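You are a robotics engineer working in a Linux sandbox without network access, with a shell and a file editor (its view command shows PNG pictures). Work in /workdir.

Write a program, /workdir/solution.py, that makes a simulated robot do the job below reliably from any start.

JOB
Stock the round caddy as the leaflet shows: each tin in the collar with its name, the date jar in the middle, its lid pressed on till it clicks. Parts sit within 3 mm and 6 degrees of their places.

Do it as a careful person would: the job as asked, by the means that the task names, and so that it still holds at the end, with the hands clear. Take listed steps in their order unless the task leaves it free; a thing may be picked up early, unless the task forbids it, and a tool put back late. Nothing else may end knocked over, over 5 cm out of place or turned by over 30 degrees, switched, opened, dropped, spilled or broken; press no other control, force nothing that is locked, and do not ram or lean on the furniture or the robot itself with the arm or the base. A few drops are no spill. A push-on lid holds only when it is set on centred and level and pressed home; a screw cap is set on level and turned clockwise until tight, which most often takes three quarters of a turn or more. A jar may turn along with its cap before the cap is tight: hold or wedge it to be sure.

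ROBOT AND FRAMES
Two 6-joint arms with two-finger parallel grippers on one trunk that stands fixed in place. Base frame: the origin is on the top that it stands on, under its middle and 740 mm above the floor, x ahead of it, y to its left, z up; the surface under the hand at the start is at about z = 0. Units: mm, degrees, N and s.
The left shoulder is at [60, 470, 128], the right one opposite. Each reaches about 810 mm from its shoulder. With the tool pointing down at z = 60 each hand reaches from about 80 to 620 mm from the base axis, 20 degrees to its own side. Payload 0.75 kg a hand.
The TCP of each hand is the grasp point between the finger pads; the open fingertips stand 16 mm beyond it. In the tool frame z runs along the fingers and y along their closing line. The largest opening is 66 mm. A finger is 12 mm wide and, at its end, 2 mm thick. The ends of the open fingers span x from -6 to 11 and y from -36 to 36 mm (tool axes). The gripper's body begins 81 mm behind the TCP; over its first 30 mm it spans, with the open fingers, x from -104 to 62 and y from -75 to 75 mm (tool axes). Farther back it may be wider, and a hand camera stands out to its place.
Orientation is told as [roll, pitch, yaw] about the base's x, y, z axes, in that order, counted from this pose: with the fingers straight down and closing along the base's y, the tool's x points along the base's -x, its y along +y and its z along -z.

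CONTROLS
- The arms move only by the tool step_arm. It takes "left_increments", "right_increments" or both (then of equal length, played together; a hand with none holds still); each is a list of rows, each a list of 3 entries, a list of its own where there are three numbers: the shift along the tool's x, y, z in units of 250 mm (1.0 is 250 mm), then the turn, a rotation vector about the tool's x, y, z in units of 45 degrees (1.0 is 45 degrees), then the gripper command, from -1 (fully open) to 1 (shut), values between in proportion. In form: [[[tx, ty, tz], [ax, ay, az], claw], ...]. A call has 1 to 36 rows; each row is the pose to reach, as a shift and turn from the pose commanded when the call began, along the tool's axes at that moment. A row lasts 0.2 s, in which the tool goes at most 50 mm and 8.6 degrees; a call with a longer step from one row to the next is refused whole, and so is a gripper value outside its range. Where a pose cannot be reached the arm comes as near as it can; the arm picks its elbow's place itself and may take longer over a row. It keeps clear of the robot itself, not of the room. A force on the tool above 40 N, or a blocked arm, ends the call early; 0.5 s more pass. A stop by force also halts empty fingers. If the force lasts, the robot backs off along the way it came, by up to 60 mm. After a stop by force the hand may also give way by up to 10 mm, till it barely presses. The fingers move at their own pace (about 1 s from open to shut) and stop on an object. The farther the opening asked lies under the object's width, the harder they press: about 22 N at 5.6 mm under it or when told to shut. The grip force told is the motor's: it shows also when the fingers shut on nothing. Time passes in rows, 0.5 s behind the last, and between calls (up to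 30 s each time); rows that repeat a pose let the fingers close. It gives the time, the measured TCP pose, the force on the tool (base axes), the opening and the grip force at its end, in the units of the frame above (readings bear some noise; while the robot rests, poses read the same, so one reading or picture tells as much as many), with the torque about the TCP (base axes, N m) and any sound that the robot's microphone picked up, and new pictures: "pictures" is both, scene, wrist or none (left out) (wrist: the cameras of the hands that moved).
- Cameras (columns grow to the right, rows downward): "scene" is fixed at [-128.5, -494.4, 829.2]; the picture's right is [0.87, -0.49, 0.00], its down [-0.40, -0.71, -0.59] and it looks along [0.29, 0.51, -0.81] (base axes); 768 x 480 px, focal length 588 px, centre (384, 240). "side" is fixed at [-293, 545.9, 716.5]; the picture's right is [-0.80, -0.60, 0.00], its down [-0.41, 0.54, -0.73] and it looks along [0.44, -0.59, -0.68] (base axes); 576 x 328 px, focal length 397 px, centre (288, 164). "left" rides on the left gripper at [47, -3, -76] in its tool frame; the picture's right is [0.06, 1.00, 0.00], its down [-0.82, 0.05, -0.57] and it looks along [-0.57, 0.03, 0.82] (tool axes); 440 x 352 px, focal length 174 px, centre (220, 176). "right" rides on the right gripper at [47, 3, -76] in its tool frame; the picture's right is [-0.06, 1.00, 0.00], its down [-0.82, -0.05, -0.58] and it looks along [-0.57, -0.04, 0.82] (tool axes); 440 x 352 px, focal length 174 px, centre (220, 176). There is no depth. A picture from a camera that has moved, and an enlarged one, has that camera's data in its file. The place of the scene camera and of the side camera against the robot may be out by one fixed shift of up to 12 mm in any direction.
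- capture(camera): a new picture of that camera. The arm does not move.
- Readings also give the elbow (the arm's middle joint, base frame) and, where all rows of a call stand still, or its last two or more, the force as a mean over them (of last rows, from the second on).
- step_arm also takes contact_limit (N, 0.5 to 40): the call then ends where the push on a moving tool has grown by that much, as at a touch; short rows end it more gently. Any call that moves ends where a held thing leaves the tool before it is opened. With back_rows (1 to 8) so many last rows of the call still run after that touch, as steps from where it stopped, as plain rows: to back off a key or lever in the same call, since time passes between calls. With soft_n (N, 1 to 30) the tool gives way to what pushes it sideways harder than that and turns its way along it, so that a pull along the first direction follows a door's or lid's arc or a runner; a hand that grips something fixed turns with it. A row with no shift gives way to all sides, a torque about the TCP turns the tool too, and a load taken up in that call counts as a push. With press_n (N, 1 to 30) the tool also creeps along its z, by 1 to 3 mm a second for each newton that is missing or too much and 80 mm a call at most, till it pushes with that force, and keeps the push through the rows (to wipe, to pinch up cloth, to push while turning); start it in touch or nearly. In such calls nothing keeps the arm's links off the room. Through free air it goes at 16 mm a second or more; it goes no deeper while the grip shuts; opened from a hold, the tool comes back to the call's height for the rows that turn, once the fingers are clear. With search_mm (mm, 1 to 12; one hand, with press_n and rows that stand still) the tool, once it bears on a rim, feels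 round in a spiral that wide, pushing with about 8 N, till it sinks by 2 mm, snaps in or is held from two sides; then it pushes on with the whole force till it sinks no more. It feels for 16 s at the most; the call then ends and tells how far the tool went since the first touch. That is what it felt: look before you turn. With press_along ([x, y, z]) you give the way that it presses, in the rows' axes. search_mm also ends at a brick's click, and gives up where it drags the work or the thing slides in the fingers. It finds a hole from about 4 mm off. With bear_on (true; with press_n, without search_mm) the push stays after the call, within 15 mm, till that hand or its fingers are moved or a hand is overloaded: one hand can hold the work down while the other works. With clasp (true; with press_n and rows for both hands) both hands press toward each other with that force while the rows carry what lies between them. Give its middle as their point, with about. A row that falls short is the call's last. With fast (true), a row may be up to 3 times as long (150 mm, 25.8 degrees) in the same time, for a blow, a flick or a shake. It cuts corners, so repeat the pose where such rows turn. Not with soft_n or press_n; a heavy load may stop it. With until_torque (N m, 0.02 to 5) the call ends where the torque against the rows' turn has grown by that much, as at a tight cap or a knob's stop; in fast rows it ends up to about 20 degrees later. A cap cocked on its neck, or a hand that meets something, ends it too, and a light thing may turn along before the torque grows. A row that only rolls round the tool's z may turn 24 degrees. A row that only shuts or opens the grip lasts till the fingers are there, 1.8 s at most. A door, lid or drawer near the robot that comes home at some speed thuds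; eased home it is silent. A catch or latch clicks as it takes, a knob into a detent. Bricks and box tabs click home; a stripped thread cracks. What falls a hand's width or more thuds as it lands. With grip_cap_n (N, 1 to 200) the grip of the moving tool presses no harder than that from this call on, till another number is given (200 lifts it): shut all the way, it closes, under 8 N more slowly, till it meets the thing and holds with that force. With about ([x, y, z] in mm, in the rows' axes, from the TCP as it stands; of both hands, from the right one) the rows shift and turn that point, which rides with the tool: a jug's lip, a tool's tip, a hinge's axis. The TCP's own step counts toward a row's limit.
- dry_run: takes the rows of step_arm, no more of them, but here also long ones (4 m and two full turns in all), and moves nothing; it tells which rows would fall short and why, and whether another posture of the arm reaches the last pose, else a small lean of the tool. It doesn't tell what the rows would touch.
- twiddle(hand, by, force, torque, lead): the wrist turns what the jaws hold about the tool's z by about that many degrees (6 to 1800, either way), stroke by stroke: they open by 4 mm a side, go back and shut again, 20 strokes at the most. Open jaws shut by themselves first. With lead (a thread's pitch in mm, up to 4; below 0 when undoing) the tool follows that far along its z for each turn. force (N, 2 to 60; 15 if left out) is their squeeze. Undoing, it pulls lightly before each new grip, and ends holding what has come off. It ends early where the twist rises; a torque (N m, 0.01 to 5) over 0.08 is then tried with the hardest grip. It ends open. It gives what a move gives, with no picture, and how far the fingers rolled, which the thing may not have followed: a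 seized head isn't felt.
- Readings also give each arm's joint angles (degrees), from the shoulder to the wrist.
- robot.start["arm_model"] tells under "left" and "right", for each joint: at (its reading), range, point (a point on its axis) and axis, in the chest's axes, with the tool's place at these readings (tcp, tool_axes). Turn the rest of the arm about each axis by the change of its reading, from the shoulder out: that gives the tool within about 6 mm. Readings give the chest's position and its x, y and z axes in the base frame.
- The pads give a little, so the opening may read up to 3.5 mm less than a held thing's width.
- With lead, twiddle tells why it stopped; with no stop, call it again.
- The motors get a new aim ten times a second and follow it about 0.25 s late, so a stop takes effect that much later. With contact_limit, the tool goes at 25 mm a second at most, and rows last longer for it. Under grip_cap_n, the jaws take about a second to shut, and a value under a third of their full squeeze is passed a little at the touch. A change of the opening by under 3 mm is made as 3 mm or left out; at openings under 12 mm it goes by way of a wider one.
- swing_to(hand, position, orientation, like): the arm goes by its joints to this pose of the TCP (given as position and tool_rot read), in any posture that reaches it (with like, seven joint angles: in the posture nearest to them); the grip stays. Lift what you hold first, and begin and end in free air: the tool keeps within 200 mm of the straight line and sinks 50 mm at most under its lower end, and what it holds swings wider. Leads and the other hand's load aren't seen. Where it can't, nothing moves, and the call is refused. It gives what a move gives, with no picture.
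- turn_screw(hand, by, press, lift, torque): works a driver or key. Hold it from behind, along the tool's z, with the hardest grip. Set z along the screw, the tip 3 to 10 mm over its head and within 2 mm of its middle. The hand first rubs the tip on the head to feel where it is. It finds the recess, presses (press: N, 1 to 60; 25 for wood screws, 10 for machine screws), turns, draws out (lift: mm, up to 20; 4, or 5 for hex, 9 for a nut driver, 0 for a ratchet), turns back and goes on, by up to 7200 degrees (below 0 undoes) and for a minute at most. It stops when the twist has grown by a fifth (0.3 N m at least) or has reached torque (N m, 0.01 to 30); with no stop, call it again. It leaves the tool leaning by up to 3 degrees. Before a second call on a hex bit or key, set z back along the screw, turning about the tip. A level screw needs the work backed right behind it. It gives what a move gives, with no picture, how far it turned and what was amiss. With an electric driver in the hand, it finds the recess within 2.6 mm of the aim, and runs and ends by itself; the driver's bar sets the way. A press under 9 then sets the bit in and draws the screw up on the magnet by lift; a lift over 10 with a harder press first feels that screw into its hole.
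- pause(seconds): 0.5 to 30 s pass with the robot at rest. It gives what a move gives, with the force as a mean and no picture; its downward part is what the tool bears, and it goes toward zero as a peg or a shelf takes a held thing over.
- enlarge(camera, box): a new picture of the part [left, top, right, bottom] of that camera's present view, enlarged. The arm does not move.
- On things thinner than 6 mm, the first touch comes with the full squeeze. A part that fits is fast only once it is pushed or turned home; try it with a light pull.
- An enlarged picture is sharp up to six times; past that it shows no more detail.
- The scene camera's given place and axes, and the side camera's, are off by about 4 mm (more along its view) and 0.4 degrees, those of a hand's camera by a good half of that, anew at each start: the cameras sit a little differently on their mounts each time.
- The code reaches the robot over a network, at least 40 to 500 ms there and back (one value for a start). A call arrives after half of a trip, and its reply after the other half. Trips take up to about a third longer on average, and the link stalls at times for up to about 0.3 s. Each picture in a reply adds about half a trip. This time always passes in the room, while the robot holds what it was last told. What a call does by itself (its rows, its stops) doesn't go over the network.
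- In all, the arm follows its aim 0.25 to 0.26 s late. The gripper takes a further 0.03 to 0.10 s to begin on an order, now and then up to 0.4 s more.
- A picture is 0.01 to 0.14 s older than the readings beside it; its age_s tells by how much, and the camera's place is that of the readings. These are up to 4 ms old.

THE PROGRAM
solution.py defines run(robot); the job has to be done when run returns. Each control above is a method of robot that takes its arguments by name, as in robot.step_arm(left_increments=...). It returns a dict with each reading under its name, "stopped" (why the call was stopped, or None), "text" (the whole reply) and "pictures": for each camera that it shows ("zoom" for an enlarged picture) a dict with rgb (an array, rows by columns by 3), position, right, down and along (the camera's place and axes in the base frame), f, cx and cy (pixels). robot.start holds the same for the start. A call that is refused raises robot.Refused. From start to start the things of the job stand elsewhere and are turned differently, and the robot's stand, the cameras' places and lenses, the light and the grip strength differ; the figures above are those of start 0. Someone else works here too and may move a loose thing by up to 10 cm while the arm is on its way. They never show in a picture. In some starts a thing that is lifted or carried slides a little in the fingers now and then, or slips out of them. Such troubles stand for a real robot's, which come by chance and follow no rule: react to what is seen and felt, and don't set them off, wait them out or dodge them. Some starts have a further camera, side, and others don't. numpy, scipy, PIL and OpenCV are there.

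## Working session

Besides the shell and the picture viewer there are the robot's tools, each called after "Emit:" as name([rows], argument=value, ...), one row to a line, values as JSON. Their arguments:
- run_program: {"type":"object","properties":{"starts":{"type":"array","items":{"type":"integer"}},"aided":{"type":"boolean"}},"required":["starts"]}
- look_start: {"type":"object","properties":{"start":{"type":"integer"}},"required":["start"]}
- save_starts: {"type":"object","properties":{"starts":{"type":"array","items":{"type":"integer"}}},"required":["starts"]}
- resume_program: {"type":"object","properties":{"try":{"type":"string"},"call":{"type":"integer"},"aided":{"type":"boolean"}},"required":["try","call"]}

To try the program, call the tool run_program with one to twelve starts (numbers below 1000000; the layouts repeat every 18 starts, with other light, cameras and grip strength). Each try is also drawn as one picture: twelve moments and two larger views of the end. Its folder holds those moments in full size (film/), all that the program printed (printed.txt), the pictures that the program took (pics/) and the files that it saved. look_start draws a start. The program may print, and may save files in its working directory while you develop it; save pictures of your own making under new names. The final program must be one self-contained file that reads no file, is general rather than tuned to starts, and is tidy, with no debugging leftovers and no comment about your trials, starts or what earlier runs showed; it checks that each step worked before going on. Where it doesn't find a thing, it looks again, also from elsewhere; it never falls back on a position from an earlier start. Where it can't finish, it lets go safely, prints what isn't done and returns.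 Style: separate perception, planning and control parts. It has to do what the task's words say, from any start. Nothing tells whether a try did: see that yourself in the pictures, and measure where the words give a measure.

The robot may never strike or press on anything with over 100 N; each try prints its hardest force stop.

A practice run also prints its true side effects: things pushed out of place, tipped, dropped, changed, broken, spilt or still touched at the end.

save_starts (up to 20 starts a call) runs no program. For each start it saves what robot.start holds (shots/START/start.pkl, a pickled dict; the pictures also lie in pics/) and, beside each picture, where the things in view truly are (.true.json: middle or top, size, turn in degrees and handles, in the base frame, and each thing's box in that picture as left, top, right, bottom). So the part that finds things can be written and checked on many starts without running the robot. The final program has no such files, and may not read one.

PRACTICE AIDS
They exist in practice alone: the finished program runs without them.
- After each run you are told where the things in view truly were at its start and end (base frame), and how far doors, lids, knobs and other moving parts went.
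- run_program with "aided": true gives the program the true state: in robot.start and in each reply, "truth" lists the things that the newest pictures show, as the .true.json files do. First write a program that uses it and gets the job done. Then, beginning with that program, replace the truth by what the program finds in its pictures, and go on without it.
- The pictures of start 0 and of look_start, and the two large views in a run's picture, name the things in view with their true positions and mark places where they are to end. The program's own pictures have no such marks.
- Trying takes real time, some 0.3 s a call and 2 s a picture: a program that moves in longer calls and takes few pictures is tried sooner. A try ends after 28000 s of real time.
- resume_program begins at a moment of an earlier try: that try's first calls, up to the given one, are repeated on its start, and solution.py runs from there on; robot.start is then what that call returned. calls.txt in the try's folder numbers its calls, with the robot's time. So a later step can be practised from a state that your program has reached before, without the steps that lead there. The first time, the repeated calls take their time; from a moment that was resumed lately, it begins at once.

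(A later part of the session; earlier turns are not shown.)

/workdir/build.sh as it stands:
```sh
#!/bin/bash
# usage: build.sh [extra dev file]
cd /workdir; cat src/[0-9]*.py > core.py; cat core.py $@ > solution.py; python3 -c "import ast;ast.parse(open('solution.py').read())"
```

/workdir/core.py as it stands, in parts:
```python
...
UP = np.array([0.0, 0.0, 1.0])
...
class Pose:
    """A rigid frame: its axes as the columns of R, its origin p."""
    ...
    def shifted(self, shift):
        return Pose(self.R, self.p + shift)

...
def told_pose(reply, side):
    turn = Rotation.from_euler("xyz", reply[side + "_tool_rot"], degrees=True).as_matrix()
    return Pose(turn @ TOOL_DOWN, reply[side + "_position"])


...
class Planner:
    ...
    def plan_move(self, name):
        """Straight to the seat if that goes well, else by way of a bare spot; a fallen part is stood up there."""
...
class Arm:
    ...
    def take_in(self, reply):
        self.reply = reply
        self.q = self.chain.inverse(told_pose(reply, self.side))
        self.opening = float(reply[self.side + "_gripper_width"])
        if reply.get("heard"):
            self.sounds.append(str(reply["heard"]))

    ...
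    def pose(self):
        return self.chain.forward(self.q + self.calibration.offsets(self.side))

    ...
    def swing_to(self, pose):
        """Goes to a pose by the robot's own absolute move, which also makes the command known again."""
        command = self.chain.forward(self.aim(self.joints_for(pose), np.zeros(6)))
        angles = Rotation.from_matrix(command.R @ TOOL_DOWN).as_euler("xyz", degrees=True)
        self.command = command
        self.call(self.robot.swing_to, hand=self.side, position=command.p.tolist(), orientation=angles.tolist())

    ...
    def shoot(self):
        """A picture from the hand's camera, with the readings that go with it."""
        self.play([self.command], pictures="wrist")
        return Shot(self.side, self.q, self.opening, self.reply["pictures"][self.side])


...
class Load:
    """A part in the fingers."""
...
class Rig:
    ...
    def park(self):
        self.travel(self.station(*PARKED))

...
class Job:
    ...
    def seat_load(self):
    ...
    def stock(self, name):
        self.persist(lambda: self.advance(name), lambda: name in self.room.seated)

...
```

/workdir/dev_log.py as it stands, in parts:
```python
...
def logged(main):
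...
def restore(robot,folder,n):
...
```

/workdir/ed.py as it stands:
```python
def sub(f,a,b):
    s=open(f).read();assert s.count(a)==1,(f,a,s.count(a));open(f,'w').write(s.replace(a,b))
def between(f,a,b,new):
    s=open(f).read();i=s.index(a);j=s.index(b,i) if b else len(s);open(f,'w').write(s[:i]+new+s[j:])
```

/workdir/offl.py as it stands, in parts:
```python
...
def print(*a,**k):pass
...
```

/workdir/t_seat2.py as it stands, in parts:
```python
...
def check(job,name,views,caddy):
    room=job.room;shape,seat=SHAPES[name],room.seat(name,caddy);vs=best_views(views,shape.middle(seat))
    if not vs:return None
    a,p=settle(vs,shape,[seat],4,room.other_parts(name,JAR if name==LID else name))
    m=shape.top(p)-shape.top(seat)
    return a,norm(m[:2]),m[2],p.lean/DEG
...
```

```bash
cd /workdir; tail -24 runs/033_start96/calls.txt; cat > dev_g.py <<'E'

def main(robot):
    now=robot.start
    job=restore(robot,'032_start96',203);JOB[:]=[job];rig=job.rig;HELD[0]='ghee'
    move=job.planner.plan_move('ghee');job.room.parts.pop('ghee')
    for a in rig.arms.values():a.take_in(now);a.command=told_pose(now,a.side)
    rig.arm=arm=rig.arms['left'];arm.claw=1.0;rig.arms['right'].claw=-1.0
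    hold=Pose(move.hold.R,[6.5,.4,35.6]);rig.load=Load('ghee',move,hold,hold);job.unfinished=True
    arm.swing_to(arm.pose.shifted(1*UP))
    job.seat_load();rig.park()
run=logged(main)
E
./build.sh dev_log.py dev_g.py
```

```text
201 484.6 s step_arm
202 487.6 s step_arm
203 488.4 s step_arm
204 496.6 s step_arm
205 499.2 s step_arm
206 500.6 s step_arm
207 506.3 s step_arm
208 507.1 s step_arm
209 510.1 s step_arm
210 510.9 s step_arm
211 514.0 s step_arm
212 515.6 s step_arm
213 518.1 s step_arm
214 518.9 s step_arm
215 523.6 s step_arm
216 524.4 s step_arm
217 526.4 s step_arm
218 527.2 s step_arm
219 529.3 s step_arm
220 530.1 s step_arm
221 532.2 s step_arm
222 533.0 s step_arm
223 535.9 s step_arm
224 536.8 s step_arm
```

Emit:
resume_program(try="033_start96", call=216, aided=true)

```text
start 96: the program ran to its end; ended at 568 s after 20 calls; force stops 0; side effects: none; picture: runs/035_start96/film.png
truly, at the start (base frame, mm): round caddy middle [305.0, 0.0, 16.0], turned -90.0 degrees; walnut tin middle [159.0, -209.0, 28.0], turned -59.0 degrees; sesame tin middle [440.0, 206.0, 31.0], turned 150.0 degrees; coconut tin middle [128.0, 336.0, 23.0], turned -38.0 degrees; cardamom tin middle [236.0, -322.0, 33.0], turned 77.0 degrees; ghee tin middle [222.0, 223.0, 33.0], turned -90.0 degrees; pumpkin seed tin middle [315.0, -185.0, 33.0], turned 11.0 degrees; cashew tin middle [417.0, 335.0, 33.0], turned -116.0 degrees; pistachio tin middle [305.0, 223.0, 33.0], turned -90.0 degrees; date jar middle [443.0, -276.0, 40.0], turned -102.0 degrees; date jar lid middle [328.0, -319.0, 28.0], turned 7.0 degrees; jar board middle [305.0, -265.0, 5.0], turned -90.0 degrees; tin board middle [305.0, 265.0, 5.0], turned -90.0 degrees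; leaflet middle [586.0, -29.0, 133.0], turned -88.0 degrees
truly, at the end (base frame, mm): round caddy middle [305.0, 0.0, 16.0], turned -90.0 degrees; walnut tin middle [159.0, -209.0, 28.0], turned -59.0 degrees; sesame tin middle [440.0, 206.0, 31.0], turned 150.0 degrees; coconut tin middle [128.0, 336.0, 23.0], turned -38.0 degrees; cardamom tin middle [236.0, -322.0, 33.0], turned 77.0 degrees; ghee tin middle [381.0, -31.0, 43.0], turned -81.0 degrees; pumpkin seed tin middle [381.0, 31.0, 43.0], turned 77.0 degrees; cashew tin middle [336.0, 77.0, 43.0], turned -71.0 degrees; pistachio tin middle [273.0, 76.0, 43.0], turned -105.0 degrees; date jar middle [305.0, 1.0, 53.0], turned -134.0 degrees; date jar lid middle [305.0, 1.0, 97.0], turned 37.0 degrees; tin board middle [305.0, 265.0, 5.0], turned -90.0 degrees; jar board middle [305.0, -265.0, 5.0], turned -90.0 degrees
```

```bash
cd /workdir; cat runs/035_start96/log.txt | cut -c1-170 | head -60
```

```text
  plan ghee left 2.1 tilt 10 final from [219.8 225.3  11.1] 0
      MOVED pumpkin seed tin [315.0, -185.0, 33.0] 11.0 0 -> [381.0, 31.0, 43.0] 77.0 0
      MOVED cashew tin [417.0, 335.0, 33.0] -116.0 0 -> [336.0, 77.0, 43.0] -71.0 0
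      MOVED pistachio tin [305.0, 223.0, 33.0] -90.0 0 -> [273.0, 76.0, 43.0] -105.0 0
      MOVED date jar [443.0, -276.0, 40.0] -102.0 20 -> [305.0, 1.0, 53.0] -134.0 0
      MOVED date jar lid [328.0, -319.0, 28.0] 7.0 0 -> [305.0, 1.0, 97.0] 37.0 0
      route 16 440,104,104 439,83,130 410,27,135 381,-28,135 381,-28,96 381,-28,84
      shot 0 left t=531 [382.6 -28.   81.4] open 48.6 true ([381.0, -31.0, 65.0], -81.0, 1)
        in hand 0.62 [ 7.   0.4 38.1] [-10.1   0. ]
        caddy 0.86 n=122 [0.2 0.2 0.7] [ 0.1  0.1 -0. ] at [306.6   2.6] 0.4
          straight [382.1 -27.9  77.1] err [-1.6 -0.2 -3.3] [ 0.3  0.1 -0. ] F [2.3, -1.3, -2.1]
          straight [382.1 -27.9  77.1] err [-1.  -1.6  0.8] [-0.2 -0.1 -0.1] F [7.0, -11.1, 1.2]
          straight [382.1 -27.9  77.1] err [-0.7 -1.3 -0.8] [-0.  -0.1 -0. ] F [10.6, -17.1, 3.1]
          straight [382.1 -27.9  77.1] err [-0.6 -1.2 -1.3] [-0.1  0.  -0.1] F [12.3, -18.0, 2.4]
      shot 1 left t=540 [381.2 -28.8  75.7] open 48.6 true ([379.0, -31.0, 60.0], -81.0, 0)
        in hand 0.63 [ 7.2  0.4 37.6] [-10.1   0. ]
        caddy 0.87 n=108 [-0.1  0.2  0.8] [0.1 0.  0. ] at [306.5   2.7] 0.3
          straight [381.9 -28.   76.9] err [-0.9 -0.5 -1.2] [0. 0. 0.] F [-5.5, 8.7, -5.5]
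          straight [381.9 -28.   76.9] err [-0.6 -0.6 -0.5] [-0.   0.1 -0. ] F [1.0, -1.2, -0.3]
          straight [381.9 -28.   76.9] err [-0.3  0.1 -2.1] [-0.   0.1  0.1] F [-1.2, 1.7, -3.4]
          straight [381.9 -28.   76.9] err [ 0.1 -0.2 -1.7] [-0.  -0.1  0.1] F [12.2, -18.0, 2.2]
      shot 2 left t=548 [382.  -28.2  75.1] open 48.6 true ([380.0, -30.0, 60.0], -81.0, 0)
        in hand 0.62 [ 7.3  0.4 37.5] [-10.2   0.1]
        caddy 0.88 n=99 [ 0.1 -0.   0.2] [ 0.1  0.  -0. ] at [306.7   2.5] 0.3
          straight [382.2 -28.5  56.4] err [ 0.5 -0.1  2.1] [-0.2 -0.1 -0. ] F [9.6, -13.5, 2.6]
   lowered [ 0.6 -0.3  0.1]
          straight [382.6 -28.6 100.6] err [-0.6  0.4  1.2] [-0.1 -0.1  0.1] F [-10.0, 15.5, -6.4]
      shot 3 left t=557 [382.1 -28.3 102.2] open 56.6 true ([381.0, -31.0, 43.0], -81.0, 0)
        caddy 0.85 n=167 [0.  0.1 0.3] [0.1 0.1 0. ] at [306.8   2.6] 0.3
   SEAT ghee True ('0.70 1.2 1.6', array([-0.6,  0.9,  1.1]))
cpu 1.453975657
```

```bash
cd /workdir; python3 - <<'E'
from ed import *
sub('dev_g.py',"    arm.swing_to(arm.pose.shifted(1*UP))\n","    arm.swing_to(arm.pose.shifted(1*UP));arm.shoot()\n    t=now['truth'];t=t['things'] if isinstance(t,dict) else t;print([(x['name'],x['centre']) for x in t if 'ghee' in x['name']])\n")
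E
./build.sh dev_log.py dev_g.py
```

```text
(no output)
```

Emit:
resume_program(try="033_start96", call=216, aided=true)

```text
start 96: the program ran to its end; ended at 569 s after 21 calls; force stops 0; side effects: none; picture: runs/036_start96/film.png
truly, at the start (base frame, mm): round caddy middle [305.0, 0.0, 16.0], turned -90.0 degrees; walnut tin middle [159.0, -209.0, 28.0], turned -59.0 degrees; sesame tin middle [440.0, 206.0, 31.0], turned 150.0 degrees; coconut tin middle [128.0, 336.0, 23.0], turned -38.0 degrees; cardamom tin middle [236.0, -322.0, 33.0], turned 77.0 degrees; ghee tin middle [222.0, 223.0, 33.0], turned -90.0 degrees; pumpkin seed tin middle [315.0, -185.0, 33.0], turned 11.0 degrees; cashew tin middle [417.0, 335.0, 33.0], turned -116.0 degrees; pistachio tin middle [305.0, 223.0, 33.0], turned -90.0 degrees; date jar middle [443.0, -276.0, 40.0], turned -102.0 degrees; date jar lid middle [328.0, -319.0, 28.0], turned 7.0 degrees; jar board middle [305.0, -265.0, 5.0], turned -90.0 degrees; tin board middle [305.0, 265.0, 5.0], turned -90.0 degrees; leaflet middle [586.0, -29.0, 133.0], turned -88.0 degrees
truly, at the end (base frame, mm): round caddy middle [305.0, 0.0, 16.0], turned -90.0 degrees; walnut tin middle [159.0, -209.0, 28.0], turned -59.0 degrees; sesame tin middle [440.0, 206.0, 31.0], turned 150.0 degrees; coconut tin middle [128.0, 336.0, 23.0], turned -38.0 degrees; cardamom tin middle [236.0, -322.0, 33.0], turned 77.0 degrees; ghee tin middle [382.0, -31.0, 43.0], turned -80.0 degrees; pumpkin seed tin middle [381.0, 31.0, 43.0], turned 77.0 degrees; cashew tin middle [336.0, 77.0, 43.0], turned -71.0 degrees; pistachio tin middle [273.0, 76.0, 43.0], turned -105.0 degrees; date jar middle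 [305.0, 1.0, 53.0], turned -134.0 degrees; date jar lid middle [305.0, 1.0, 97.0], turned 37.0 degrees; tin board middle [305.0, 265.0, 5.0], turned -90.0 degrees; jar board middle [305.0, -265.0, 5.0], turned -90.0 degrees
```

```bash
cd /workdir; grep -v "straight\|MOVED" runs/036_start96/log.txt | cut -c1-170 | head -30
```

```text
  plan ghee left 2.1 tilt 10 final from [219.8 225.3  11.1] 0
      shot 0 left t=526 [439.9 104.   91.2] open 48.6 true ([440.0, 101.0, 75.0], -71.0, 0)
[('ghee tin', [439.0, 101.0, 75.0])]
      route 16 439,104,104 439,83,130 410,27,135 381,-28,135 381,-28,96 381,-28,84
      shot 1 left t=532 [380.6 -27.7  81.1] open 48.6 true ([379.0, -30.0, 65.0], -81.0, 1)
        in hand 0.61 [ 7.   0.4 38.1] [-10.1   0. ]
        caddy 0.88 n=110 [0.1 0.1 0.5] [ 0.1 -0.   0. ] at [306.6   2.5] 0.3
      shot 2 left t=541 [381.6 -29.6  78.1] open 48.6 true ([380.0, -32.0, 63.0], -81.0, 0)
        in hand 0.62 [ 7.3  0.4 37.7] [-10.3   0. ]
        caddy 0.88 n=115 [0.  0.1 0.5] [ 0.1  0.1 -0. ] at [306.7   2.5] 0.3
      shot 3 left t=549 [381.8 -28.4  76.1] open 48.6 true ([380.0, -31.0, 61.0], -81.0, 0)
        in hand 0.62 [ 7.3  0.4 37.6] [-10.3   0. ]
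        caddy 0.88 n=106 [0.  0.2 0.3] [ 0.1  0.  -0. ] at [306.8   2.7] 0.3
   lowered [ 0.3 -0.2  1.5]
      shot 4 left t=558 [382.3 -28.9 102.5] open 56.6 true ([382.0, -31.0, 43.0], -80.0, 0)
        caddy 0.86 n=167 [-0.  -0.   0.3] [ 0.1  0.1 -0. ] at [306.8   2.5] 0.3
   SEAT ghee True ('0.68 1.4 1.0', array([ 0.9,  0.4, -0.3]))
cpu 1.509864283
```

```bash
cd /workdir; cat > dev_g.py <<'E'

def main(robot):
    job=restore(robot,'032_start96',203);JOB[:]=[job];rig=job.rig
    close=job.close_in;pick=job.pick_up;check=job.scout.check_hold;skip=[False];done=set()
    def close2(name,move):
        g=close(name,move)
        if name in done:return g
        done.add(name);skip[0]=True
        job.room.parts[name]=job.room.parts[name].shifted(21*UP);return g.shifted(21*UP)
    def check2(shot):
        if skip[0]:skip[0]=False
        else:check(shot)
    job.close_in=close2;job.scout.check_hold=check2
    for n in job.pending:job.stock(n)
    rig.park()
run=logged(main)
E
./build.sh dev_log.py dev_g.py
```

```text
(no output)
```

Emit:
resume_program(try="032_start96", call=203, aided=true)

```text
start 96: the program ran to its end; ended at 1053 s after 250 calls; force stops 0; side effects: none; picture: runs/037_start96/film.png
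truly, at the start (base frame, mm): round caddy middle [305.0, 0.0, 16.0], turned -90.0 degrees; walnut tin middle [159.0, -209.0, 28.0], turned -59.0 degrees; sesame tin middle [440.0, 206.0, 31.0], turned 150.0 degrees; coconut tin middle [128.0, 336.0, 23.0], turned -38.0 degrees; cardamom tin middle [236.0, -322.0, 33.0], turned 77.0 degrees; ghee tin middle [222.0, 223.0, 33.0], turned -90.0 degrees; pumpkin seed tin middle [315.0, -185.0, 33.0], turned 11.0 degrees; cashew tin middle [417.0, 335.0, 33.0], turned -116.0 degrees; pistachio tin middle [305.0, 223.0, 33.0], turned -90.0 degrees; date jar middle [443.0, -276.0, 40.0], turned -102.0 degrees; date jar lid middle [328.0, -319.0, 28.0], turned 7.0 degrees; jar board middle [305.0, -265.0, 5.0], turned -90.0 degrees; tin board middle [305.0, 265.0, 5.0], turned -90.0 degrees; leaflet middle [586.0, -29.0, 133.0], turned -88.0 degrees
truly, at the end (base frame, mm): round caddy middle [305.0, 0.0, 16.0], turned -90.0 degrees; walnut tin middle [230.0, 32.0, 43.0], turned -91.0 degrees; sesame tin middle [229.0, -31.0, 43.0], turned 117.0 degrees; coconut tin middle [274.0, -75.0, 43.0], turned -70.0 degrees; cardamom tin middle [337.0, -76.0, 43.0], turned 108.0 degrees; ghee tin middle [381.0, -32.0, 43.0], turned -80.0 degrees; pumpkin seed tin middle [381.0, 31.0, 43.0], turned 77.0 degrees; cashew tin middle [336.0, 77.0, 43.0], turned -71.0 degrees; pistachio tin middle [273.0, 76.0, 43.0], turned -105.0 degrees; date jar middle [305.0, 1.0, 53.0], turned -134.0 degrees; date jar lid middle [305.0, 1.0, 97.0], turned 37.0 degrees; tin board middle [305.0, 265.0, 5.0], turned -90.0 degrees; jar board middle [305.0, -265.0, 5.0], turned -90.0 degrees
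```

```bash
cd /workdir; grep -v "straight\|caddy\|confirmed\|route" runs/037_start96/log.txt | tail -n +8| cut -c1-150 | head -90
```

```text
      shot 0 left t=507 [213.2 236.  121.5] open 65.7 true ([222.0, 223.0, 33.0], -90.0, 0)
      shot 1 left t=511 [218.4 230.2  77.9] open 65.7 true ([222.0, 223.0, 33.0], -90.0, 0)
      shot 2 left t=518 [219.5 225.9  82.9] open 48.6 true ([221.0, 223.0, 50.0], -90.0, 0)
      shot 3 left t=526 [382.2 -27.7  81.3] open 48.6 true ([381.0, -31.0, 47.0], -82.0, 0)
        in hand 0.65 [ 9.   0.3 56.4] [-10.1   0. ]
      shot 4 left t=535 [380.9 -27.   95.3] open 48.6 true ([380.0, -30.0, 62.0], -82.0, 0)
        in hand 0.66 [ 9.2  0.3 56.1] [-10.2   0.1]
   lowered [0.2 0.3 2.6]
      shot 5 left t=545 [380.9 -27.  121.5] open 56.6 true ([381.0, -32.0, 43.0], -80.0, 0)
   SEAT ghee True ('0.68 1.6 0.5', array([ 0.5, -0.2,  0.1]))
== call 226 cardamom
  plan cardamom right 0.1 tilt 0 final from [ 237.3 -320.2    9.5] 0
      shot 6 right t=562 [ 237.5 -320.5  121.2] open 65.7 true ([236.0, -322.0, 33.0], 77.0, 0)
      shot 7 right t=566 [ 238.3 -319.4   77.9] open 65.7 true ([236.0, -322.0, 33.0], 77.0, 0)
      shot 8 right t=573 [ 237.4 -321.2   82.4] open 48.6 true ([235.0, -324.0, 50.0], 77.0, 0)
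      shot 9 right t=580 [338.5 -70.8  85.3] open 48.6 true ([335.0, -80.0, 53.0], 110.0, 18)
        in hand 0.62 [13.1  0.1 54.7] [-17.6   0. ]
      shot 10 right t=590 [335.6 -78.1  93.7] open 48.6 true ([336.0, -78.0, 61.0], 109.0, 1)
        in hand 0.63 [13.9 -0.2 54.4] [-18.4   0.1]
      shot 11 right t=596 [335.7 -77.3  93.4] open 48.6 true ([336.0, -77.0, 61.0], 108.0, 0)
        in hand 0.62 [14.  -0.2 54.1] [-18.4   0.2]
   lowered [0.8 0.7 0.1]
      shot 12 right t=606 [335.3 -76.3 117.6] open 55.5 true ([337.0, -76.0, 43.0], 108.0, 0)
   SEAT cardamom True ('0.65 1.2 0.6', array([ 0.3, -0.3,  0.2]))
== call 253 coconut
  plan coconut left 4.6 tilt -20 final from [125.5 337.5   1.5] 0
      shot 13 left t=622 [137.1 315.4 108.1] open 66.1 true ([128.0, 336.0, 23.0], -38.0, 0)
      shot 14 left t=626 [132.  327.   68.5] open 66.1 true ([128.0, 336.0, 23.0], -38.0, 0)
      shot 15 left t=633 [125.8 337.5  76.5] open 48.3 true ([128.0, 336.0, 42.0], -38.0, 0)
      shot 16 left t=644 [276.3 -72.6  85.2] open 48.3 true ([273.0, -75.0, 50.0], -180.0, 1)
        in hand 0.67 [-14.   -0.1  54.5] [12.3 -0. ]
      shot 17 left t=653 [277.9 -73.   95.6] open 48.3 true ([272.0, -73.0, 61.0], -180.0, 4)
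        in hand 0.63 [-14.5   0.1  54.8] [12.5 -0. ]
      shot 18 left t=662 [278.4 -74.   93.9] open 48.3 true ([273.0, -75.0, 59.0], -180.0, 3)
        in hand 0.63 [-14.8   0.2  54.9] [12.6 -0. ]
   lowered [ 5.9 -3.7  6.8]
      shot 19 left t=669 [283.  -76.5  94.6] open 48.3 true ([275.0, -76.0, 61.0], -179.0, 11)
        in hand 0.64 [-14.5  -0.2  53.5] [12.7 -0. ]
      shot 20 left t=676 [277.6 -72.5  93.6] open 48.3 true ([269.0, -72.0, 59.0], -179.0, 12)
        in hand 0.59 [-14.4  -0.   53.5] [12.8 -0. ]
   lowered [ 6.  -4.5  9.5]
      shot 21 left t=683 [282.4 -75.9  92.5] open 48.3 true ([271.0, -74.0, 61.0], -179.0, 21)
        in hand 0.58 [-14.6  -0.3  51.8] [12.8  0. ]
      shot 22 left t=692 [275.7 -74.9  94. ] open 48.3 true ([264.0, -72.0, 62.0], -179.0, 23)
        in hand 0.53 [-15.   -0.2  52.4] [13.  0.]
      shot 23 left t=695 [276.7 -74.5  92.3] open 48.3 true ([265.0, -72.0, 61.0], -179.0, 22)
        in hand 0.58 [-20.    0.   52.7] [19.2  0.1]
      shot 24 left t=704 [275.9 -75.6  96.5] open 48.3 true ([268.0, -75.0, 64.0], -180.0, 16)
        in hand 0.57 [-20.1   0.   52.7] [19.2  0. ]
      shot 25 left t=712 [276.1 -74.9  95.5] open 48.3 true ([268.0, -74.0, 63.0], -180.0, 16)
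        in hand 0.60 [-20.1   0.1  52.7] [19.3  0. ]
      shot 26 left t=715 [276.1 -74.   93.3] open 48.3 true ([268.0, -73.0, 61.0], -180.0, 16)
        in hand 0.59 [-20.3   0.1  52.7] [19.5 -0. ]
   lowered [ 5.8 -2.6  8.1]
      shot 27 left t=723 [280.8 -76.4  93.6] open 48.3 true ([271.0, -75.0, 61.0], -179.0, 21)
        in hand 0.56 [-20.6   0.1  52.8] [19.5 -0. ]
      shot 28 left t=731 [277.7 -75.1  94.4] open 48.3 true ([267.0, -73.0, 63.0], -179.0, 22)
        in hand 0.54 [-20.6   0.   52.7] [19.6 -0. ]
   lowered [ 4.9 -2.   6.9]
      shot 29 left t=738 [282.4 -76.   92.1] open 48.3 true ([271.0, -74.0, 61.0], -178.0, 26)
        in hand 0.49 [-20.7   0.1  52.2] [19.5 -0.1]
      shot 30 left t=747 [279.3 -73.1  92.8] open 48.3 true ([268.0, -71.0, 62.0], -178.0, 27)
        in hand 0.55 [-21.1   0.   53. ] [19.5 -0.1]
   lowered [ 3.2 -3.8  6.6]
Looking again: the coconut does not go down into its place.
== call 328 recover
   lowered [ 0.9 -2.7  4.2]
      shot 31 left t=781 [273.4  65.5 190.5] open 56.2 true ([151.0, 122.0, 23.0], -41.0, 0)
      shot 32 left t=785 [273.8  63.7 190.8] open 56.2 true ([151.0, 122.0, 23.0], -41.0, 0)
      shot 33 left t=790 [244.5   6.6 173.7] open 56.2 true ([151.0, 122.0, 23.0], -41.0, 0)
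      shot 34 left t=797 [338.9  54.5 168.4] open 56.2 true ([151.0, 122.0, 23.0], -41.0, 0)
      shot 35 left t=803 [265.9  79.4 160.8] open 56.2 true ([151.0, 122.0, 23.0], -41.0, 0)
      shot 36 left t=807 [279.7  54.2 182.7] open 56.2 true ([151.0, 122.0, 23.0], -41.0, 0)
   SEAT date jar lid True ('0.55 1.5 1.1', array([-1.2,  1.3,  0.4]))
   SEAT date jar lid True ('0.55 1.5 1.1', array([-1.2,  1.3,  0.4]))
   SEAT pistachio True ('0.82 0.5 0.8', array([-0.9,  1. , -0.1]))
   SEAT pistachio True ('0.82 0.5 0.8', array([-0.9,  1. , -0.1]))
   SEAT cashew True ('0.83 0.7 0.5', array([-1. ,  1.1,  0.6]))
   SEAT cashew True ('0.83 0.7 0.5', array([-1. ,  1.1,  0.6]))
   SEAT pumpkin seed True ('0.80 0.7 2.0', array([-0.9, -0.2, -0. ]))
   SEAT pumpkin seed True ('0.80 0.7 2.0', array([-0.9, -0.2, -0. ]))
   SEAT ghee False None
      shot 37 left t=812 [330.2  49.7 205.6] open 56.2 true ([151.0, 122.0, 23.0], -41.0, 0)
      shot 38 left t=816 [388.4  94.6 206.2] open 56.2 true ([151.0, 122.0, 23.0], -41.0, 0)
      shot 39 left t=820 [314.1  80.2 202.6] open 56.2 true ([151.0, 122.0, 23.0], -41.0, 0)
      shot 40 left t=824 [270.2  17.4 206.8] open 56.2 true ([151.0, 122.0, 23.0], -41.0, 0)
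   SEAT ghee True ('0.68 1.4 2.3', array([-0.7,  0. ,  0.7]))
   SEAT cardamom True ('0.69 1.2 0.5', array([-0.2, -0.3, -1.1]))
   SEAT cardamom True ('0.69 1.2 0.5', array([-0.2, -0.3, -1.1]))
      shot 41 left t=830 [144.5 139.3 201.1] open 56.2 true ([151.0, 122.0, 23.0], -41.0, 0)
```

```bash
cd /workdir; ./build.sh; python3 lint.py; awk 'length>120' solution.py; rm -rf src_v8; cp -r src src_v8; cp solution.py solution_v8.py; grep -nE "truth|pickle|open\(|import " solution.py
```

```text
unused arg edges eye
unused arg edges eye
default never overridden roomiest_step length
default never overridden plan_route margin
default never overridden plan_route step_mm
default never overridden press most_n
default never overridden press step_mm
triple blank 0 lines 2156
7:import itertools
8:from collections import Counter
9:from dataclasses import dataclass, replace
10:from functools import lru_cache
12:import cv2
13:import numpy as np
14:from scipy import ndimage, sparse
15:from scipy.optimize import linear_sum_assignment
16:from scipy.sparse.csgraph import dijkstra
17:from scipy.spatial.transform import Rotation
```

Emit:
run_program(starts=[109,110,111,112,113,114,115,116,117,118,119,120])

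```text
start 109: the program ran to its end; ended at 847 s after 348 calls; force stops 0; side effects: none; picture: runs/038_start109/film.png
truly, at the start (base frame, mm): round caddy middle [352.0, 48.0, 16.0], turned -90.0 degrees; walnut tin middle [213.0, -177.0, 29.0], turned -118.0 degrees; sesame tin middle [372.0, 230.0, 33.0], turned 92.0 degrees; coconut tin middle [222.0, 442.0, 23.0], turned 179.0 degrees; cardamom tin middle [256.0, -313.0, 31.0], turned -50.0 degrees; ghee tin middle [287.0, 257.0, 33.0], turned -8.0 degrees; pumpkin seed tin middle [384.0, -139.0, 33.0], turned 76.0 degrees; cashew tin middle [356.0, 370.0, 33.0], turned -97.0 degrees; pistachio tin middle [445.0, 363.0, 33.0], turned 47.0 degrees; date jar middle [477.0, -227.0, 43.0], turned -83.0 degrees; date jar lid middle [366.0, -253.0, 28.0], turned 15.0 degrees; jar board middle [354.0, -216.0, 5.0], turned -89.0 degrees; tin board middle [344.0, 305.0, 5.0], turned -87.0 degrees; leaflet middle [642.0, 37.0, 133.0], turned -91.0 degrees
truly, at the end (base frame, mm): round caddy middle [352.0, 48.0, 16.0], turned -90.0 degrees; walnut tin middle [277.0, 80.0, 43.0], turned -159.0 degrees; sesame tin middle [276.0, 17.0, 43.0], turned 107.0 degrees; coconut tin middle [319.0, -28.0, 43.0], turned 28.0 degrees; cardamom tin middle [382.0, -28.0, 43.0], turned 16.0 degrees; ghee tin middle [427.0, 16.0, 43.0], turned -15.0 degrees; pumpkin seed tin middle [428.0, 79.0, 43.0], turned 150.0 degrees; cashew tin middle [383.0, 124.0, 43.0], turned -52.0 degrees; pistachio tin middle [320.0, 124.0, 43.0], turned 9.0 degrees; date jar middle [352.0, 48.0, 53.0], turned -53.0 degrees; date jar lid middle [352.0, 48.0, 97.0], turned 37.0 degrees; tin board middle [344.0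, 305.0, 5.0], turned -87.0 degrees; jar board middle [354.0, -216.0, 5.0], turned -89.0 degrees
The caddy is stocked.

start 110: the program ran to its end; ended at 845 s after 361 calls; force stops 0; side effects: none; picture: runs/038_start110/film.png
truly, at the start (base frame, mm): round caddy middle [305.0, 100.0, 16.0], turned -90.0 degrees; walnut tin middle [191.0, -68.0, 30.0], turned 86.0 degrees; sesame tin middle [359.0, 319.0, 33.0], turned 11.0 degrees; coconut tin middle [211.0, 433.0, 33.0], turned 26.0 degrees; cardamom tin middle [258.0, -306.0, 23.0], turned -152.0 degrees; ghee tin middle [250.0, 331.0, 33.0], turned 85.0 degrees; pumpkin seed tin middle [262.0, -85.0, 33.0], turned 170.0 degrees; cashew tin middle [410.0, 432.0, 33.0], turned -109.0 degrees; pistachio tin middle [319.0, 405.0, 33.0], turned -84.0 degrees; date jar middle [429.0, -100.0, 43.0], turned 100.0 degrees; date jar lid middle [376.0, -204.0, 28.0], turned 162.0 degrees; jar board middle [305.0, -165.0, 5.0], turned -90.0 degrees; tin board middle [316.0, 380.0, 5.0], turned -78.0 degrees; leaflet middle [586.0, 52.0, 133.0], turned -90.0 degrees
truly, at the end (base frame, mm): round caddy middle [305.0, 100.0, 16.0], turned -90.0 degrees; walnut tin middle [229.0, 132.0, 43.0], turned 51.0 degrees; sesame tin middle [229.0, 69.0, 43.0], turned -21.0 degrees; coconut tin middle [273.0, 25.0, 43.0], turned -93.0 degrees; cardamom tin middle [336.0, 24.0, 43.0], turned -47.0 degrees; ghee tin middle [381.0, 68.0, 43.0], turned 70.0 degrees; pumpkin seed tin middle [381.0, 132.0, 43.0], turned 171.0 degrees; cashew tin middle [336.0, 176.0, 43.0], turned -79.0 degrees; pistachio tin middle [274.0, 175.0, 43.0], turned -122.0 degrees; date jar middle [304.0, 100.0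, 53.0], turned 116.0 degrees; date jar lid middle [304.0, 100.0, 97.0], turned -156.0 degrees; tin board middle [316.0, 380.0, 5.0], turned -78.0 degrees; jar board middle [305.0, -165.0, 5.0], turned -90.0 degrees
Looking again: the cardamom is not where it was.
Looking again: the left arm did not finish its move (stopped in row 8 (left hand): the held thing left the tool; the commanded pose is now the measured one).
The caddy is stocked.

start 111: the program ran to its end; ended at 953 s after 388 calls; force stops 0; side effects: none; picture: runs/038_start111/film.png
truly, at the start (base frame, mm): round caddy middle [319.0, 11.0, 16.0], turned 174.0 degrees; walnut tin middle [152.0, -194.0, 27.0], turned -131.0 degrees; sesame tin middle [441.0, 286.0, 30.0], turned 50.0 degrees; coconut tin middle [144.0, 331.0, 23.0], turned 57.0 degrees; cardamom tin middle [263.0, -371.0, 28.0], turned 44.0 degrees; ghee tin middle [229.0, 251.0, 33.0], turned -6.0 degrees; pumpkin seed tin middle [260.0, -209.0, 33.0], turned -144.0 degrees; cashew tin middle [281.0, 327.0, 33.0], turned 2.0 degrees; pistachio tin middle [296.0, 232.0, 33.0], turned -90.0 degrees; date jar middle [378.0, -223.0, 43.0], turned 149.0 degrees; date jar lid middle [360.0, -310.0, 28.0], turned 90.0 degrees; jar board middle [305.0, -265.0, 5.0], turned -90.0 degrees; leaflet middle [589.0, 83.0, 133.0], turned -90.0 degrees; tin board middle [305.0, 265.0, 5.0], turned -90.0 degrees
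truly, at the end (base frame, mm): round caddy middle [319.0, 11.0, 16.0], turned 174.0 degrees; walnut tin middle [358.0, 82.0, 43.0], turned -148.0 degrees; sesame tin middle [295.0, 90.0, 43.0], turned 178.0 degrees; coconut tin middle [247.0, 51.0, 43.0], turned 49.0 degrees; cardamom tin middle [241.0, -12.0, 43.0], turned 34.0 degrees; ghee tin middle [280.0, -61.0, 43.0], turned 16.0 degrees; pumpkin seed tin middle [342.0, -67.0, 43.0], turned -136.0 degrees; cashew tin middle [391.0, -29.0, 43.0], turned -8.0 degrees; pistachio tin middle [398.0, 34.0, 43.0], turned -61.0 degrees; date jar middle [319.0, 12.0, 53.0], turned 172.0 degrees; date jar lid middle [319.0, 12.0, 97.0], turned 121.0 degrees; tin board middle [305.0, 265.0, 5.0], turned -90.0 degrees; jar board middle [305.0, -265.0, 5.0], turned -90.0 degrees
Looking again: the walnut is not where it was.
The caddy is stocked.

start 112: the program ran to its end; ended at 884 s after 322 calls; force stops 0; side effects: none; picture: runs/038_start112/film.png
truly, at the start (base frame, mm): round caddy middle [355.0, 50.0, 16.0], turned -90.0 degrees; walnut tin middle [208.0, -131.0, 28.0], turned -8.0 degrees; sesame tin middle [496.0, 339.0, 29.0], turned -44.0 degrees; coconut tin middle [211.0, 347.0, 29.0], turned -76.0 degrees; cardamom tin middle [231.0, -341.0, 23.0], turned -113.0 degrees; ghee tin middle [350.0, 260.0, 33.0], turned 129.0 degrees; pumpkin seed tin middle [297.0, -193.0, 33.0], turned 55.0 degrees; cashew tin middle [388.0, 361.0, 33.0], turned 134.0 degrees; pistachio tin middle [306.0, 384.0, 33.0], turned -103.0 degrees; date jar middle [400.0, -153.0, 43.0], turned 47.0 degrees; date jar lid middle [386.0, -284.0, 28.0], turned 157.0 degrees; jar board middle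 [355.0, -215.0, 5.0], turned -90.0 degrees; tin board middle [355.0, 315.0, 5.0], turned -90.0 degrees; leaflet middle [618.0, 75.0, 133.0], turned -90.0 degrees
truly, at the end (base frame, mm): round caddy middle [355.0, 50.0, 16.0], turned -90.0 degrees; walnut tin middle [279.0, 81.0, 43.0], turned -31.0 degrees; sesame tin middle [279.0, 19.0, 43.0], turned -60.0 degrees; coconut tin middle [323.0, -26.0, 43.0], turned 180.0 degrees; cardamom tin middle [387.0, -26.0, 43.0], turned -99.0 degrees; ghee tin middle [430.0, 18.0, 43.0], turned 114.0 degrees; pumpkin seed tin middle [430.0, 82.0, 43.0], turned 145.0 degrees; cashew tin middle [386.0, 127.0, 43.0], turned 172.0 degrees; pistachio tin middle [324.0, 126.0, 43.0], turned -133.0 degrees; date jar middle [355.0, 50.0, 53.0], turned 61.0 degrees; date jar lid middle [355.0, 50.0, 97.0], turned -174.0 degrees; tin board middle [355.0, 315.0, 5.0], turned -90.0 degrees; jar board middle [355.0, -215.0, 5.0], turned -90.0 degrees
The caddy is stocked.

start 113: the program ran to its end; ended at 853 s after 356 calls; force stops 0; side effects: none; picture: runs/038_start113/film.png
truly, at the start (base frame, mm): round caddy middle [344.0, 50.0, 16.0], turned 94.0 degrees; walnut tin middle [241.0, -167.0, 33.0], turned 28.0 degrees; sesame tin middle [473.0, 269.0, 33.0], turned 44.0 degrees; coconut tin middle [202.0, 374.0, 27.0], turned -33.0 degrees; cardamom tin middle [245.0, -314.0, 29.0], turned -61.0 degrees; ghee tin middle [272.0, 273.0, 33.0], turned -90.0 degrees; pumpkin seed tin middle [346.0, -145.0, 33.0], turned -19.0 degrees; cashew tin middle [382.0, 352.0, 33.0], turned -63.0 degrees; pistachio tin middle [355.0, 273.0, 33.0], turned -90.0 degrees; date jar middle [465.0,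 -166.0, 43.0], turned 30.0 degrees; date jar lid middle [461.0, -274.0, 28.0], turned 28.0 degrees; jar board middle [355.0, -215.0, 5.0], turned -90.0 degrees; leaflet middle [623.0, 81.0, 133.0], turned -90.0 degrees; tin board middle [355.0, 315.0, 5.0], turned -90.0 degrees
truly, at the end (base frame, mm): round caddy middle [345.0, 50.0, 16.0], turned 94.0 degrees; walnut tin middle [422.0, 24.0, 43.0], turned 35.0 degrees; sesame tin middle [418.0, 87.0, 43.0], turned 7.0 degrees; coconut tin middle [371.0, 128.0, 43.0], turned 27.0 degrees; cardamom tin middle [308.0, 123.0, 43.0], turned 1.0 degrees; ghee tin middle [267.0, 75.0, 43.0], turned -104.0 degrees; pumpkin seed tin middle [271.0, 13.0, 43.0], turned -64.0 degrees; cashew tin middle [318.0, -29.0, 43.0], turned -55.0 degrees; pistachio tin middle [382.0, -24.0, 43.0], turned -121.0 degrees; date jar middle [345.0, 50.0, 53.0], turned 52.0 degrees; date jar lid middle [345.0, 50.0, 97.0], turned 69.0 degrees; tin board middle [355.0, 315.0, 5.0], turned -90.0 degrees; jar board middle [355.0, -215.0, 5.0], turned -90.0 degrees
The caddy is stocked.

start 114: the program ran to its end; ended at 949 s after 359 calls; force stops 0; side effects: none; picture: runs/038_start114/film.png
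truly, at the start (base frame, mm): round caddy middle [305.0, 0.0, 16.0], turned -90.0 degrees; walnut tin middle [159.0, -209.0, 28.0], turned -59.0 degrees; sesame tin middle [440.0, 206.0, 31.0], turned 150.0 degrees; coconut tin middle [128.0, 336.0, 23.0], turned -38.0 degrees; cardamom tin middle [236.0, -322.0, 33.0], turned 77.0 degrees; ghee tin middle [222.0, 223.0, 33.0], turned -90.0 degrees; pumpkin seed tin middle [315.0, -185.0, 33.0], turned 11.0 degrees; cashew tin middle [417.0, 335.0, 33.0], turned -116.0 degrees; pistachio tin middle [305.0, 223.0, 33.0], turned -90.0 degrees; date jar middle [443.0, -276.0, 40.0], turned -102.0 degrees; date jar lid middle [328.0, -319.0, 28.0], turned 7.0 degrees; jar board middle [305.0, -265.0, 5.0], turned -90.0 degrees; leaflet middle [586.0, -29.0, 133.0], turned -88.0 degrees; tin board middle [305.0, 265.0, 5.0], turned -90.0 degrees
truly, at the end (base frame, mm): round caddy middle [305.0, 0.0, 16.0], turned -90.0 degrees; walnut tin middle [229.0, 31.0, 43.0], turned -94.0 degrees; sesame tin middle [229.0, -31.0, 43.0], turned 74.0 degrees; coconut tin middle [274.0, -76.0, 43.0], turned -173.0 degrees; cardamom tin middle [336.0, -76.0, 43.0], turned 107.0 degrees; ghee tin middle [380.0, -31.0, 43.0], turned -82.0 degrees; pumpkin seed tin middle [381.0, 31.0, 43.0], turned 78.0 degrees; cashew tin middle [336.0, 76.0, 43.0], turned -71.0 degrees; pistachio tin middle [273.0, 76.0, 43.0], turned -105.0 degrees; date jar middle [305.0, 1.0, 53.0], turned -43.0 degrees; date jar lid middle [305.0, 1.0, 97.0], turned 36.0 degrees; tin board middle [305.0, 265.0, 5.0], turned -90.0 degrees; jar board middle [305.0, -265.0, 5.0], turned -90.0 degrees
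The caddy is stocked.

start 115: the program ran to its end; ended at 723 s after 296 calls; force stops 0; side effects: none; picture: runs/038_start115/film.png
truly, at the start (base frame, mm): round caddy middle [255.0, 0.0, 16.0], turned -90.0 degrees; walnut tin middle [106.0, -245.0, 28.0], turned -20.0 degrees; sesame tin middle [274.0, 204.0, 33.0], turned -46.0 degrees; coconut tin middle [87.0, 275.0, 23.0], turned -134.0 degrees; cardamom tin middle [179.0, -338.0, 33.0], turned 33.0 degrees; ghee tin middle [179.0, 210.0, 33.0], turned -97.0 degrees; pumpkin seed tin middle [269.0, -326.0, 33.0], turned -25.0 degrees; cashew tin middle [272.0, 321.0, 33.0], turned -97.0 degrees; pistachio tin middle [348.0, 311.0, 33.0], turned 97.0 degrees; date jar middle [246.0, -210.0, 43.0], turned 112.0 degrees; date jar lid middle [366.0, -335.0, 28.0], turned -89.0 degrees; leaflet middle [523.0, -30.0, 133.0], turned -91.0 degrees; jar board middle [253.0, -275.0, 5.0], turned -88.0 degrees; tin board middle [267.0, 279.0, 5.0], turned -97.0 degrees
truly, at the end (base frame, mm): round caddy middle [255.0, 0.0, 16.0], turned -90.0 degrees; walnut tin middle [178.0, 32.0, 43.0], turned -63.0 degrees; sesame tin middle [179.0, -31.0, 43.0], turned -16.0 degrees; coconut tin middle [224.0, -76.0, 43.0], turned 165.0 degrees; cardamom tin middle [287.0, -76.0, 43.0], turned 56.0 degrees; ghee tin middle [331.0, -30.0, 43.0], turned -81.0 degrees; pumpkin seed tin middle [331.0, 31.0, 43.0], turned 49.0 degrees; cashew tin middle [287.0, 75.0, 43.0], turned 165.0 degrees; pistachio tin middle [224.0, 75.0, 43.0], turned 59.0 degrees; date jar middle [255.0, 1.0, 53.0], turned 127.0 degrees; date jar lid middle [255.0, 1.0, 97.0], turned -44.0 degrees; tin board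 middle [267.0, 279.0, 5.0], turned -97.0 degrees; jar board middle [253.0, -275.0, 5.0], turned -88.0 degrees
The caddy is stocked.

start 116: the program ran to its end; ended at 869 s after 327 calls; force stops 0; side effects: none; picture: runs/038_start116/film.png
truly, at the start (base frame, mm): round caddy middle [314.0, 12.0, 16.0], turned -92.0 degrees; walnut tin middle [158.0, -184.0, 28.0], turned 75.0 degrees; sesame tin middle [396.0, 273.0, 33.0], turned -61.0 degrees; coconut tin middle [208.0, 338.0, 33.0], turned 87.0 degrees; cardamom tin middle [132.0, -303.0, 23.0], turned 97.0 degrees; ghee tin middle [219.0, 235.0, 33.0], turned 81.0 degrees; pumpkin seed tin middle [293.0, -185.0, 33.0], turned 83.0 degrees; cashew tin middle [363.0, 360.0, 33.0], turned -122.0 degrees; pistachio tin middle [298.0, 229.0, 33.0], turned -133.0 degrees; date jar middle [388.0, -225.0, 43.0], turned -90.0 degrees; date jar lid middle [338.0, -322.0, 28.0], turned 112.0 degrees; jar board middle [305.0, -265.0, 5.0], turned -90.0 degrees; leaflet middle [593.0, 40.0, 133.0], turned -90.0 degrees; tin board middle [325.0, 287.0, 5.0], turned -96.0 degrees
truly, at the end (base frame, mm): round caddy middle [314.0, 12.0, 16.0], turned -92.0 degrees; walnut tin middle [240.0, 45.0, 43.0], turned 40.0 degrees; sesame tin middle [238.0, -17.0, 43.0], turned -53.0 degrees; coconut tin middle [281.0, -63.0, 43.0], turned 109.0 degrees; cardamom tin middle [343.0, -66.0, 43.0], turned 96.0 degrees; ghee tin middle [389.0, -23.0, 43.0], turned 72.0 degrees; pumpkin seed tin middle [391.0, 41.0, 43.0], turned 136.0 degrees; cashew tin middle [348.0, 87.0, 43.0], turned -76.0 degrees; pistachio tin middle [285.0, 88.0, 43.0], turned -148.0 degrees; date jar middle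 [315.0, 12.0, 53.0], turned -68.0 degrees; date jar lid middle [315.0, 12.0, 97.0], turned 142.0 degrees; tin board middle [325.0, 287.0, 5.0], turned -96.0 degrees; jar board middle [305.0, -265.0, 5.0], turned -90.0 degrees
Looking again: the ghee is not where it was.
The caddy is stocked.

start 117: the program ran to its end; ended at 779 s after 324 calls; force stops 0; side effects: none; picture: runs/038_start117/film.png
truly, at the start (base frame, mm): round caddy middle [305.0, 0.0, 16.0], turned -90.0 degrees; walnut tin middle [195.0, -218.0, 33.0], turned 118.0 degrees; sesame tin middle [359.0, 269.0, 33.0], turned -179.0 degrees; coconut tin middle [187.0, 330.0, 33.0], turned 35.0 degrees; cardamom tin middle [245.0, -360.0, 31.0], turned 45.0 degrees; ghee tin middle [195.0, 183.0, 33.0], turned 173.0 degrees; pumpkin seed tin middle [295.0, -245.0, 33.0], turned 27.0 degrees; cashew tin middle [373.0, 349.0, 33.0], turned -34.0 degrees; pistachio tin middle [289.0, 208.0, 33.0], turned -2.0 degrees; date jar middle [408.0, -212.0, 43.0], turned -92.0 degrees; date jar lid middle [354.0, -327.0, 28.0], turned -169.0 degrees; leaflet middle [561.0, 2.0, 133.0], turned -90.0 degrees; jar board middle [305.0, -265.0, 5.0], turned -90.0 degrees; tin board middle [305.0, 265.0, 5.0], turned -90.0 degrees
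truly, at the end (base frame, mm): round caddy middle [305.0, 0.0, 16.0], turned -90.0 degrees; walnut tin middle [229.0, 31.0, 43.0], turned 134.0 degrees; sesame tin middle [229.0, -31.0, 43.0], turned -157.0 degrees; coconut tin middle [274.0, -76.0, 43.0], turned 141.0 degrees; cardamom tin middle [337.0, -76.0, 43.0], turned 125.0 degrees; ghee tin middle [380.0, -32.0, 43.0], turned -170.0 degrees; pumpkin seed tin middle [380.0, 31.0, 43.0], turned 95.0 degrees; cashew tin middle [336.0, 76.0, 43.0], turned 12.0 degrees; pistachio tin middle [274.0, 76.0, 43.0], turned -9.0 degrees; date jar middle [304.0, 0.0, 53.0], turned -72.0 degrees; date jar lid middle [304.0, 0.0, 97.0], turned -124.0 degrees; tin board middle [305.0, 265.0, 5.0], turned -90.0 degrees; jar board middle [305.0, -265.0, 5.0], turned -90.0 degrees
The caddy is stocked.

start 118: the program ran to its end; ended at 843 s after 338 calls; force stops 0; side effects: none; picture: runs/038_start118/film.png
truly, at the start (base frame, mm): round caddy middle [364.0, 33.0, 16.0], turned -89.0 degrees; walnut tin middle [242.0, -206.0, 33.0], turned 19.0 degrees; sesame tin middle [493.0, 330.0, 29.0], turned -100.0 degrees; coconut tin middle [267.0, 421.0, 30.0], turned 22.0 degrees; cardamom tin middle [204.0, -303.0, 23.0], turned 14.0 degrees; ghee tin middle [209.0, 258.0, 29.0], turned -150.0 degrees; pumpkin seed tin middle [354.0, -192.0, 33.0], turned -134.0 degrees; cashew tin middle [350.0, 274.0, 33.0], turned 121.0 degrees; pistachio tin middle [418.0, 350.0, 33.0], turned 178.0 degrees; date jar middle [459.0, -182.0, 43.0], turned 100.0 degrees; date jar lid middle [459.0, -269.0, 28.0], turned -23.0 degrees; jar board middle [355.0, -215.0, 5.0], turned -90.0 degrees; tin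 board middle [352.0, 320.0, 5.0], turned -92.0 degrees; leaflet middle [633.0, 45.0, 133.0], turned -90.0 degrees
truly, at the end (base frame, mm): round caddy middle [364.0, 33.0, 16.0], turned -89.0 degrees; walnut tin middle [288.0, 64.0, 43.0], turned 33.0 degrees; sesame tin middle [288.0, 1.0, 43.0], turned -109.0 degrees; coconut tin middle [334.0, -43.0, 43.0], turned -52.0 degrees; cardamom tin middle [397.0, -41.0, 43.0], turned 29.0 degrees; ghee tin middle [440.0, 3.0, 43.0], turned -142.0 degrees; pumpkin seed tin middle [440.0, 65.0, 43.0], turned -83.0 degrees; cashew tin middle [394.0, 110.0, 43.0], turned -179.0 degrees; pistachio tin middle [331.0, 109.0, 43.0], turned 148.0 degrees; date jar middle [363.0, 34.0, 53.0], turned 123.0 degrees; date jar lid middle [363.0, 34.0, 97.0], turned 6.0 degrees; tin board middle [352.0, 320.0, 5.0], turned -92.0 degrees; jar board middle [355.0, -215.0, 5.0], turned -90.0 degrees
The caddy is stocked.

start 119: the program ran to its end; ended at 861 s after 359 calls; force stops 0; side effects: none; picture: runs/038_start119/film.png
truly, at the start (base frame, mm): round caddy middle [305.0, 0.0, 16.0], turned -90.0 degrees; walnut tin middle [209.0, -181.0, 33.0], turned 6.0 degrees; sesame tin middle [383.0, 225.0, 33.0], turned 79.0 degrees; coconut tin middle [214.0, 381.0, 23.0], turned -151.0 degrees; cardamom tin middle [141.0, -327.0, 23.0], turned -122.0 degrees; ghee tin middle [219.0, 221.0, 33.0], turned -95.0 degrees; pumpkin seed tin middle [305.0, -223.0, 33.0], turned -90.0 degrees; cashew tin middle [337.0, 331.0, 33.0], turned -144.0 degrees; pistachio tin middle [296.0, 239.0, 33.0], turned 80.0 degrees; date jar middle [423.0, -189.0, 43.0], turned -179.0 degrees; date jar lid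 middle [404.0, -291.0, 28.0], turned -126.0 degrees; jar board middle [305.0, -265.0, 5.0], turned -90.0 degrees; leaflet middle [583.0, -21.0, 133.0], turned -88.0 degrees; tin board middle [305.0, 257.0, 5.0], turned -95.0 degrees
truly, at the end (base frame, mm): round caddy middle [305.0, 0.0, 16.0], turned -90.0 degrees; walnut tin middle [230.0, 31.0, 43.0], turned 6.0 degrees; sesame tin middle [229.0, -32.0, 43.0], turned 94.0 degrees; coconut tin middle [273.0, -76.0, 43.0], turned 127.0 degrees; cardamom tin middle [335.0, -76.0, 43.0], turned -152.0 degrees; ghee tin middle [381.0, -31.0, 43.0], turned -154.0 degrees; pumpkin seed tin middle [381.0, 32.0, 43.0], turned -30.0 degrees; cashew tin middle [337.0, 76.0, 43.0], turned -98.0 degrees; pistachio tin middle [274.0, 75.0, 43.0], turned 61.0 degrees; date jar middle [305.0, 1.0, 53.0], turned -157.0 degrees; date jar lid middle [305.0, 1.0, 97.0], turned -95.0 degrees; jar board middle [305.0, -265.0, 5.0], turned -90.0 degrees; tin board middle [305.0, 257.0, 5.0], turned -95.0 degrees
The caddy is stocked.

start 120: the program ran to its end; ended at 854 s after 362 calls; force stops 0; side effects: none; picture: runs/038_start120/film.png
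truly, at the start (base frame, mm): round caddy middle [352.0, 160.0, 16.0], turned -92.0 degrees; walnut tin middle [272.0, -61.0, 33.0], turned 105.0 degrees; sesame tin middle [495.0, 382.0, 29.0], turned 150.0 degrees; coconut tin middle [230.0, 538.0, 23.0], turned -144.0 degrees; cardamom tin middle [264.0, -246.0, 23.0], turned 5.0 degrees; ghee tin middle [252.0, 386.0, 33.0], turned -67.0 degrees; pumpkin seed tin middle [359.0, -54.0, 33.0], turned 138.0 degrees; cashew tin middle [369.0, 476.0, 33.0], turned -37.0 degrees; pistachio tin middle [377.0, 386.0, 33.0], turned 5.0 degrees; date jar middle [477.0, -115.0, 43.0], turned 133.0 degrees; date jar lid middle [362.0, -174.0, 28.0], turned -95.0 degrees; jar board middle [355.0, -115.0, 5.0], turned -90.0 degrees; tin board middle [355.0, 415.0, 5.0], turned -90.0 degrees; leaflet middle [640.0, 167.0, 133.0], turned -91.0 degrees
truly, at the end (base frame, mm): round caddy middle [352.0, 160.0, 16.0], turned -92.0 degrees; walnut tin middle [277.0, 193.0, 43.0], turned 60.0 degrees; sesame tin middle [275.0, 131.0, 43.0], turned 104.0 degrees; coconut tin middle [317.0, 86.0, 43.0], turned -145.0 degrees; cardamom tin middle [381.0, 84.0, 43.0], turned -11.0 degrees; ghee tin middle [427.0, 126.0, 43.0], turned -97.0 degrees; pumpkin seed tin middle [429.0, 188.0, 43.0], turned 130.0 degrees; cashew tin middle [385.0, 235.0, 43.0], turned -14.0 degrees; pistachio tin middle [323.0, 237.0, 43.0], turned -26.0 degrees; date jar middle [352.0, 160.0, 53.0], turned -152.0 degrees; date jar lid middle [352.0, 160.0, 97.0], turned -35.0 degrees; tin board middle [355.0, 415.0, 5.0], turned -90.0 degrees
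Looking again: the cardamom is not where it was.
The caddy is stocked.
```

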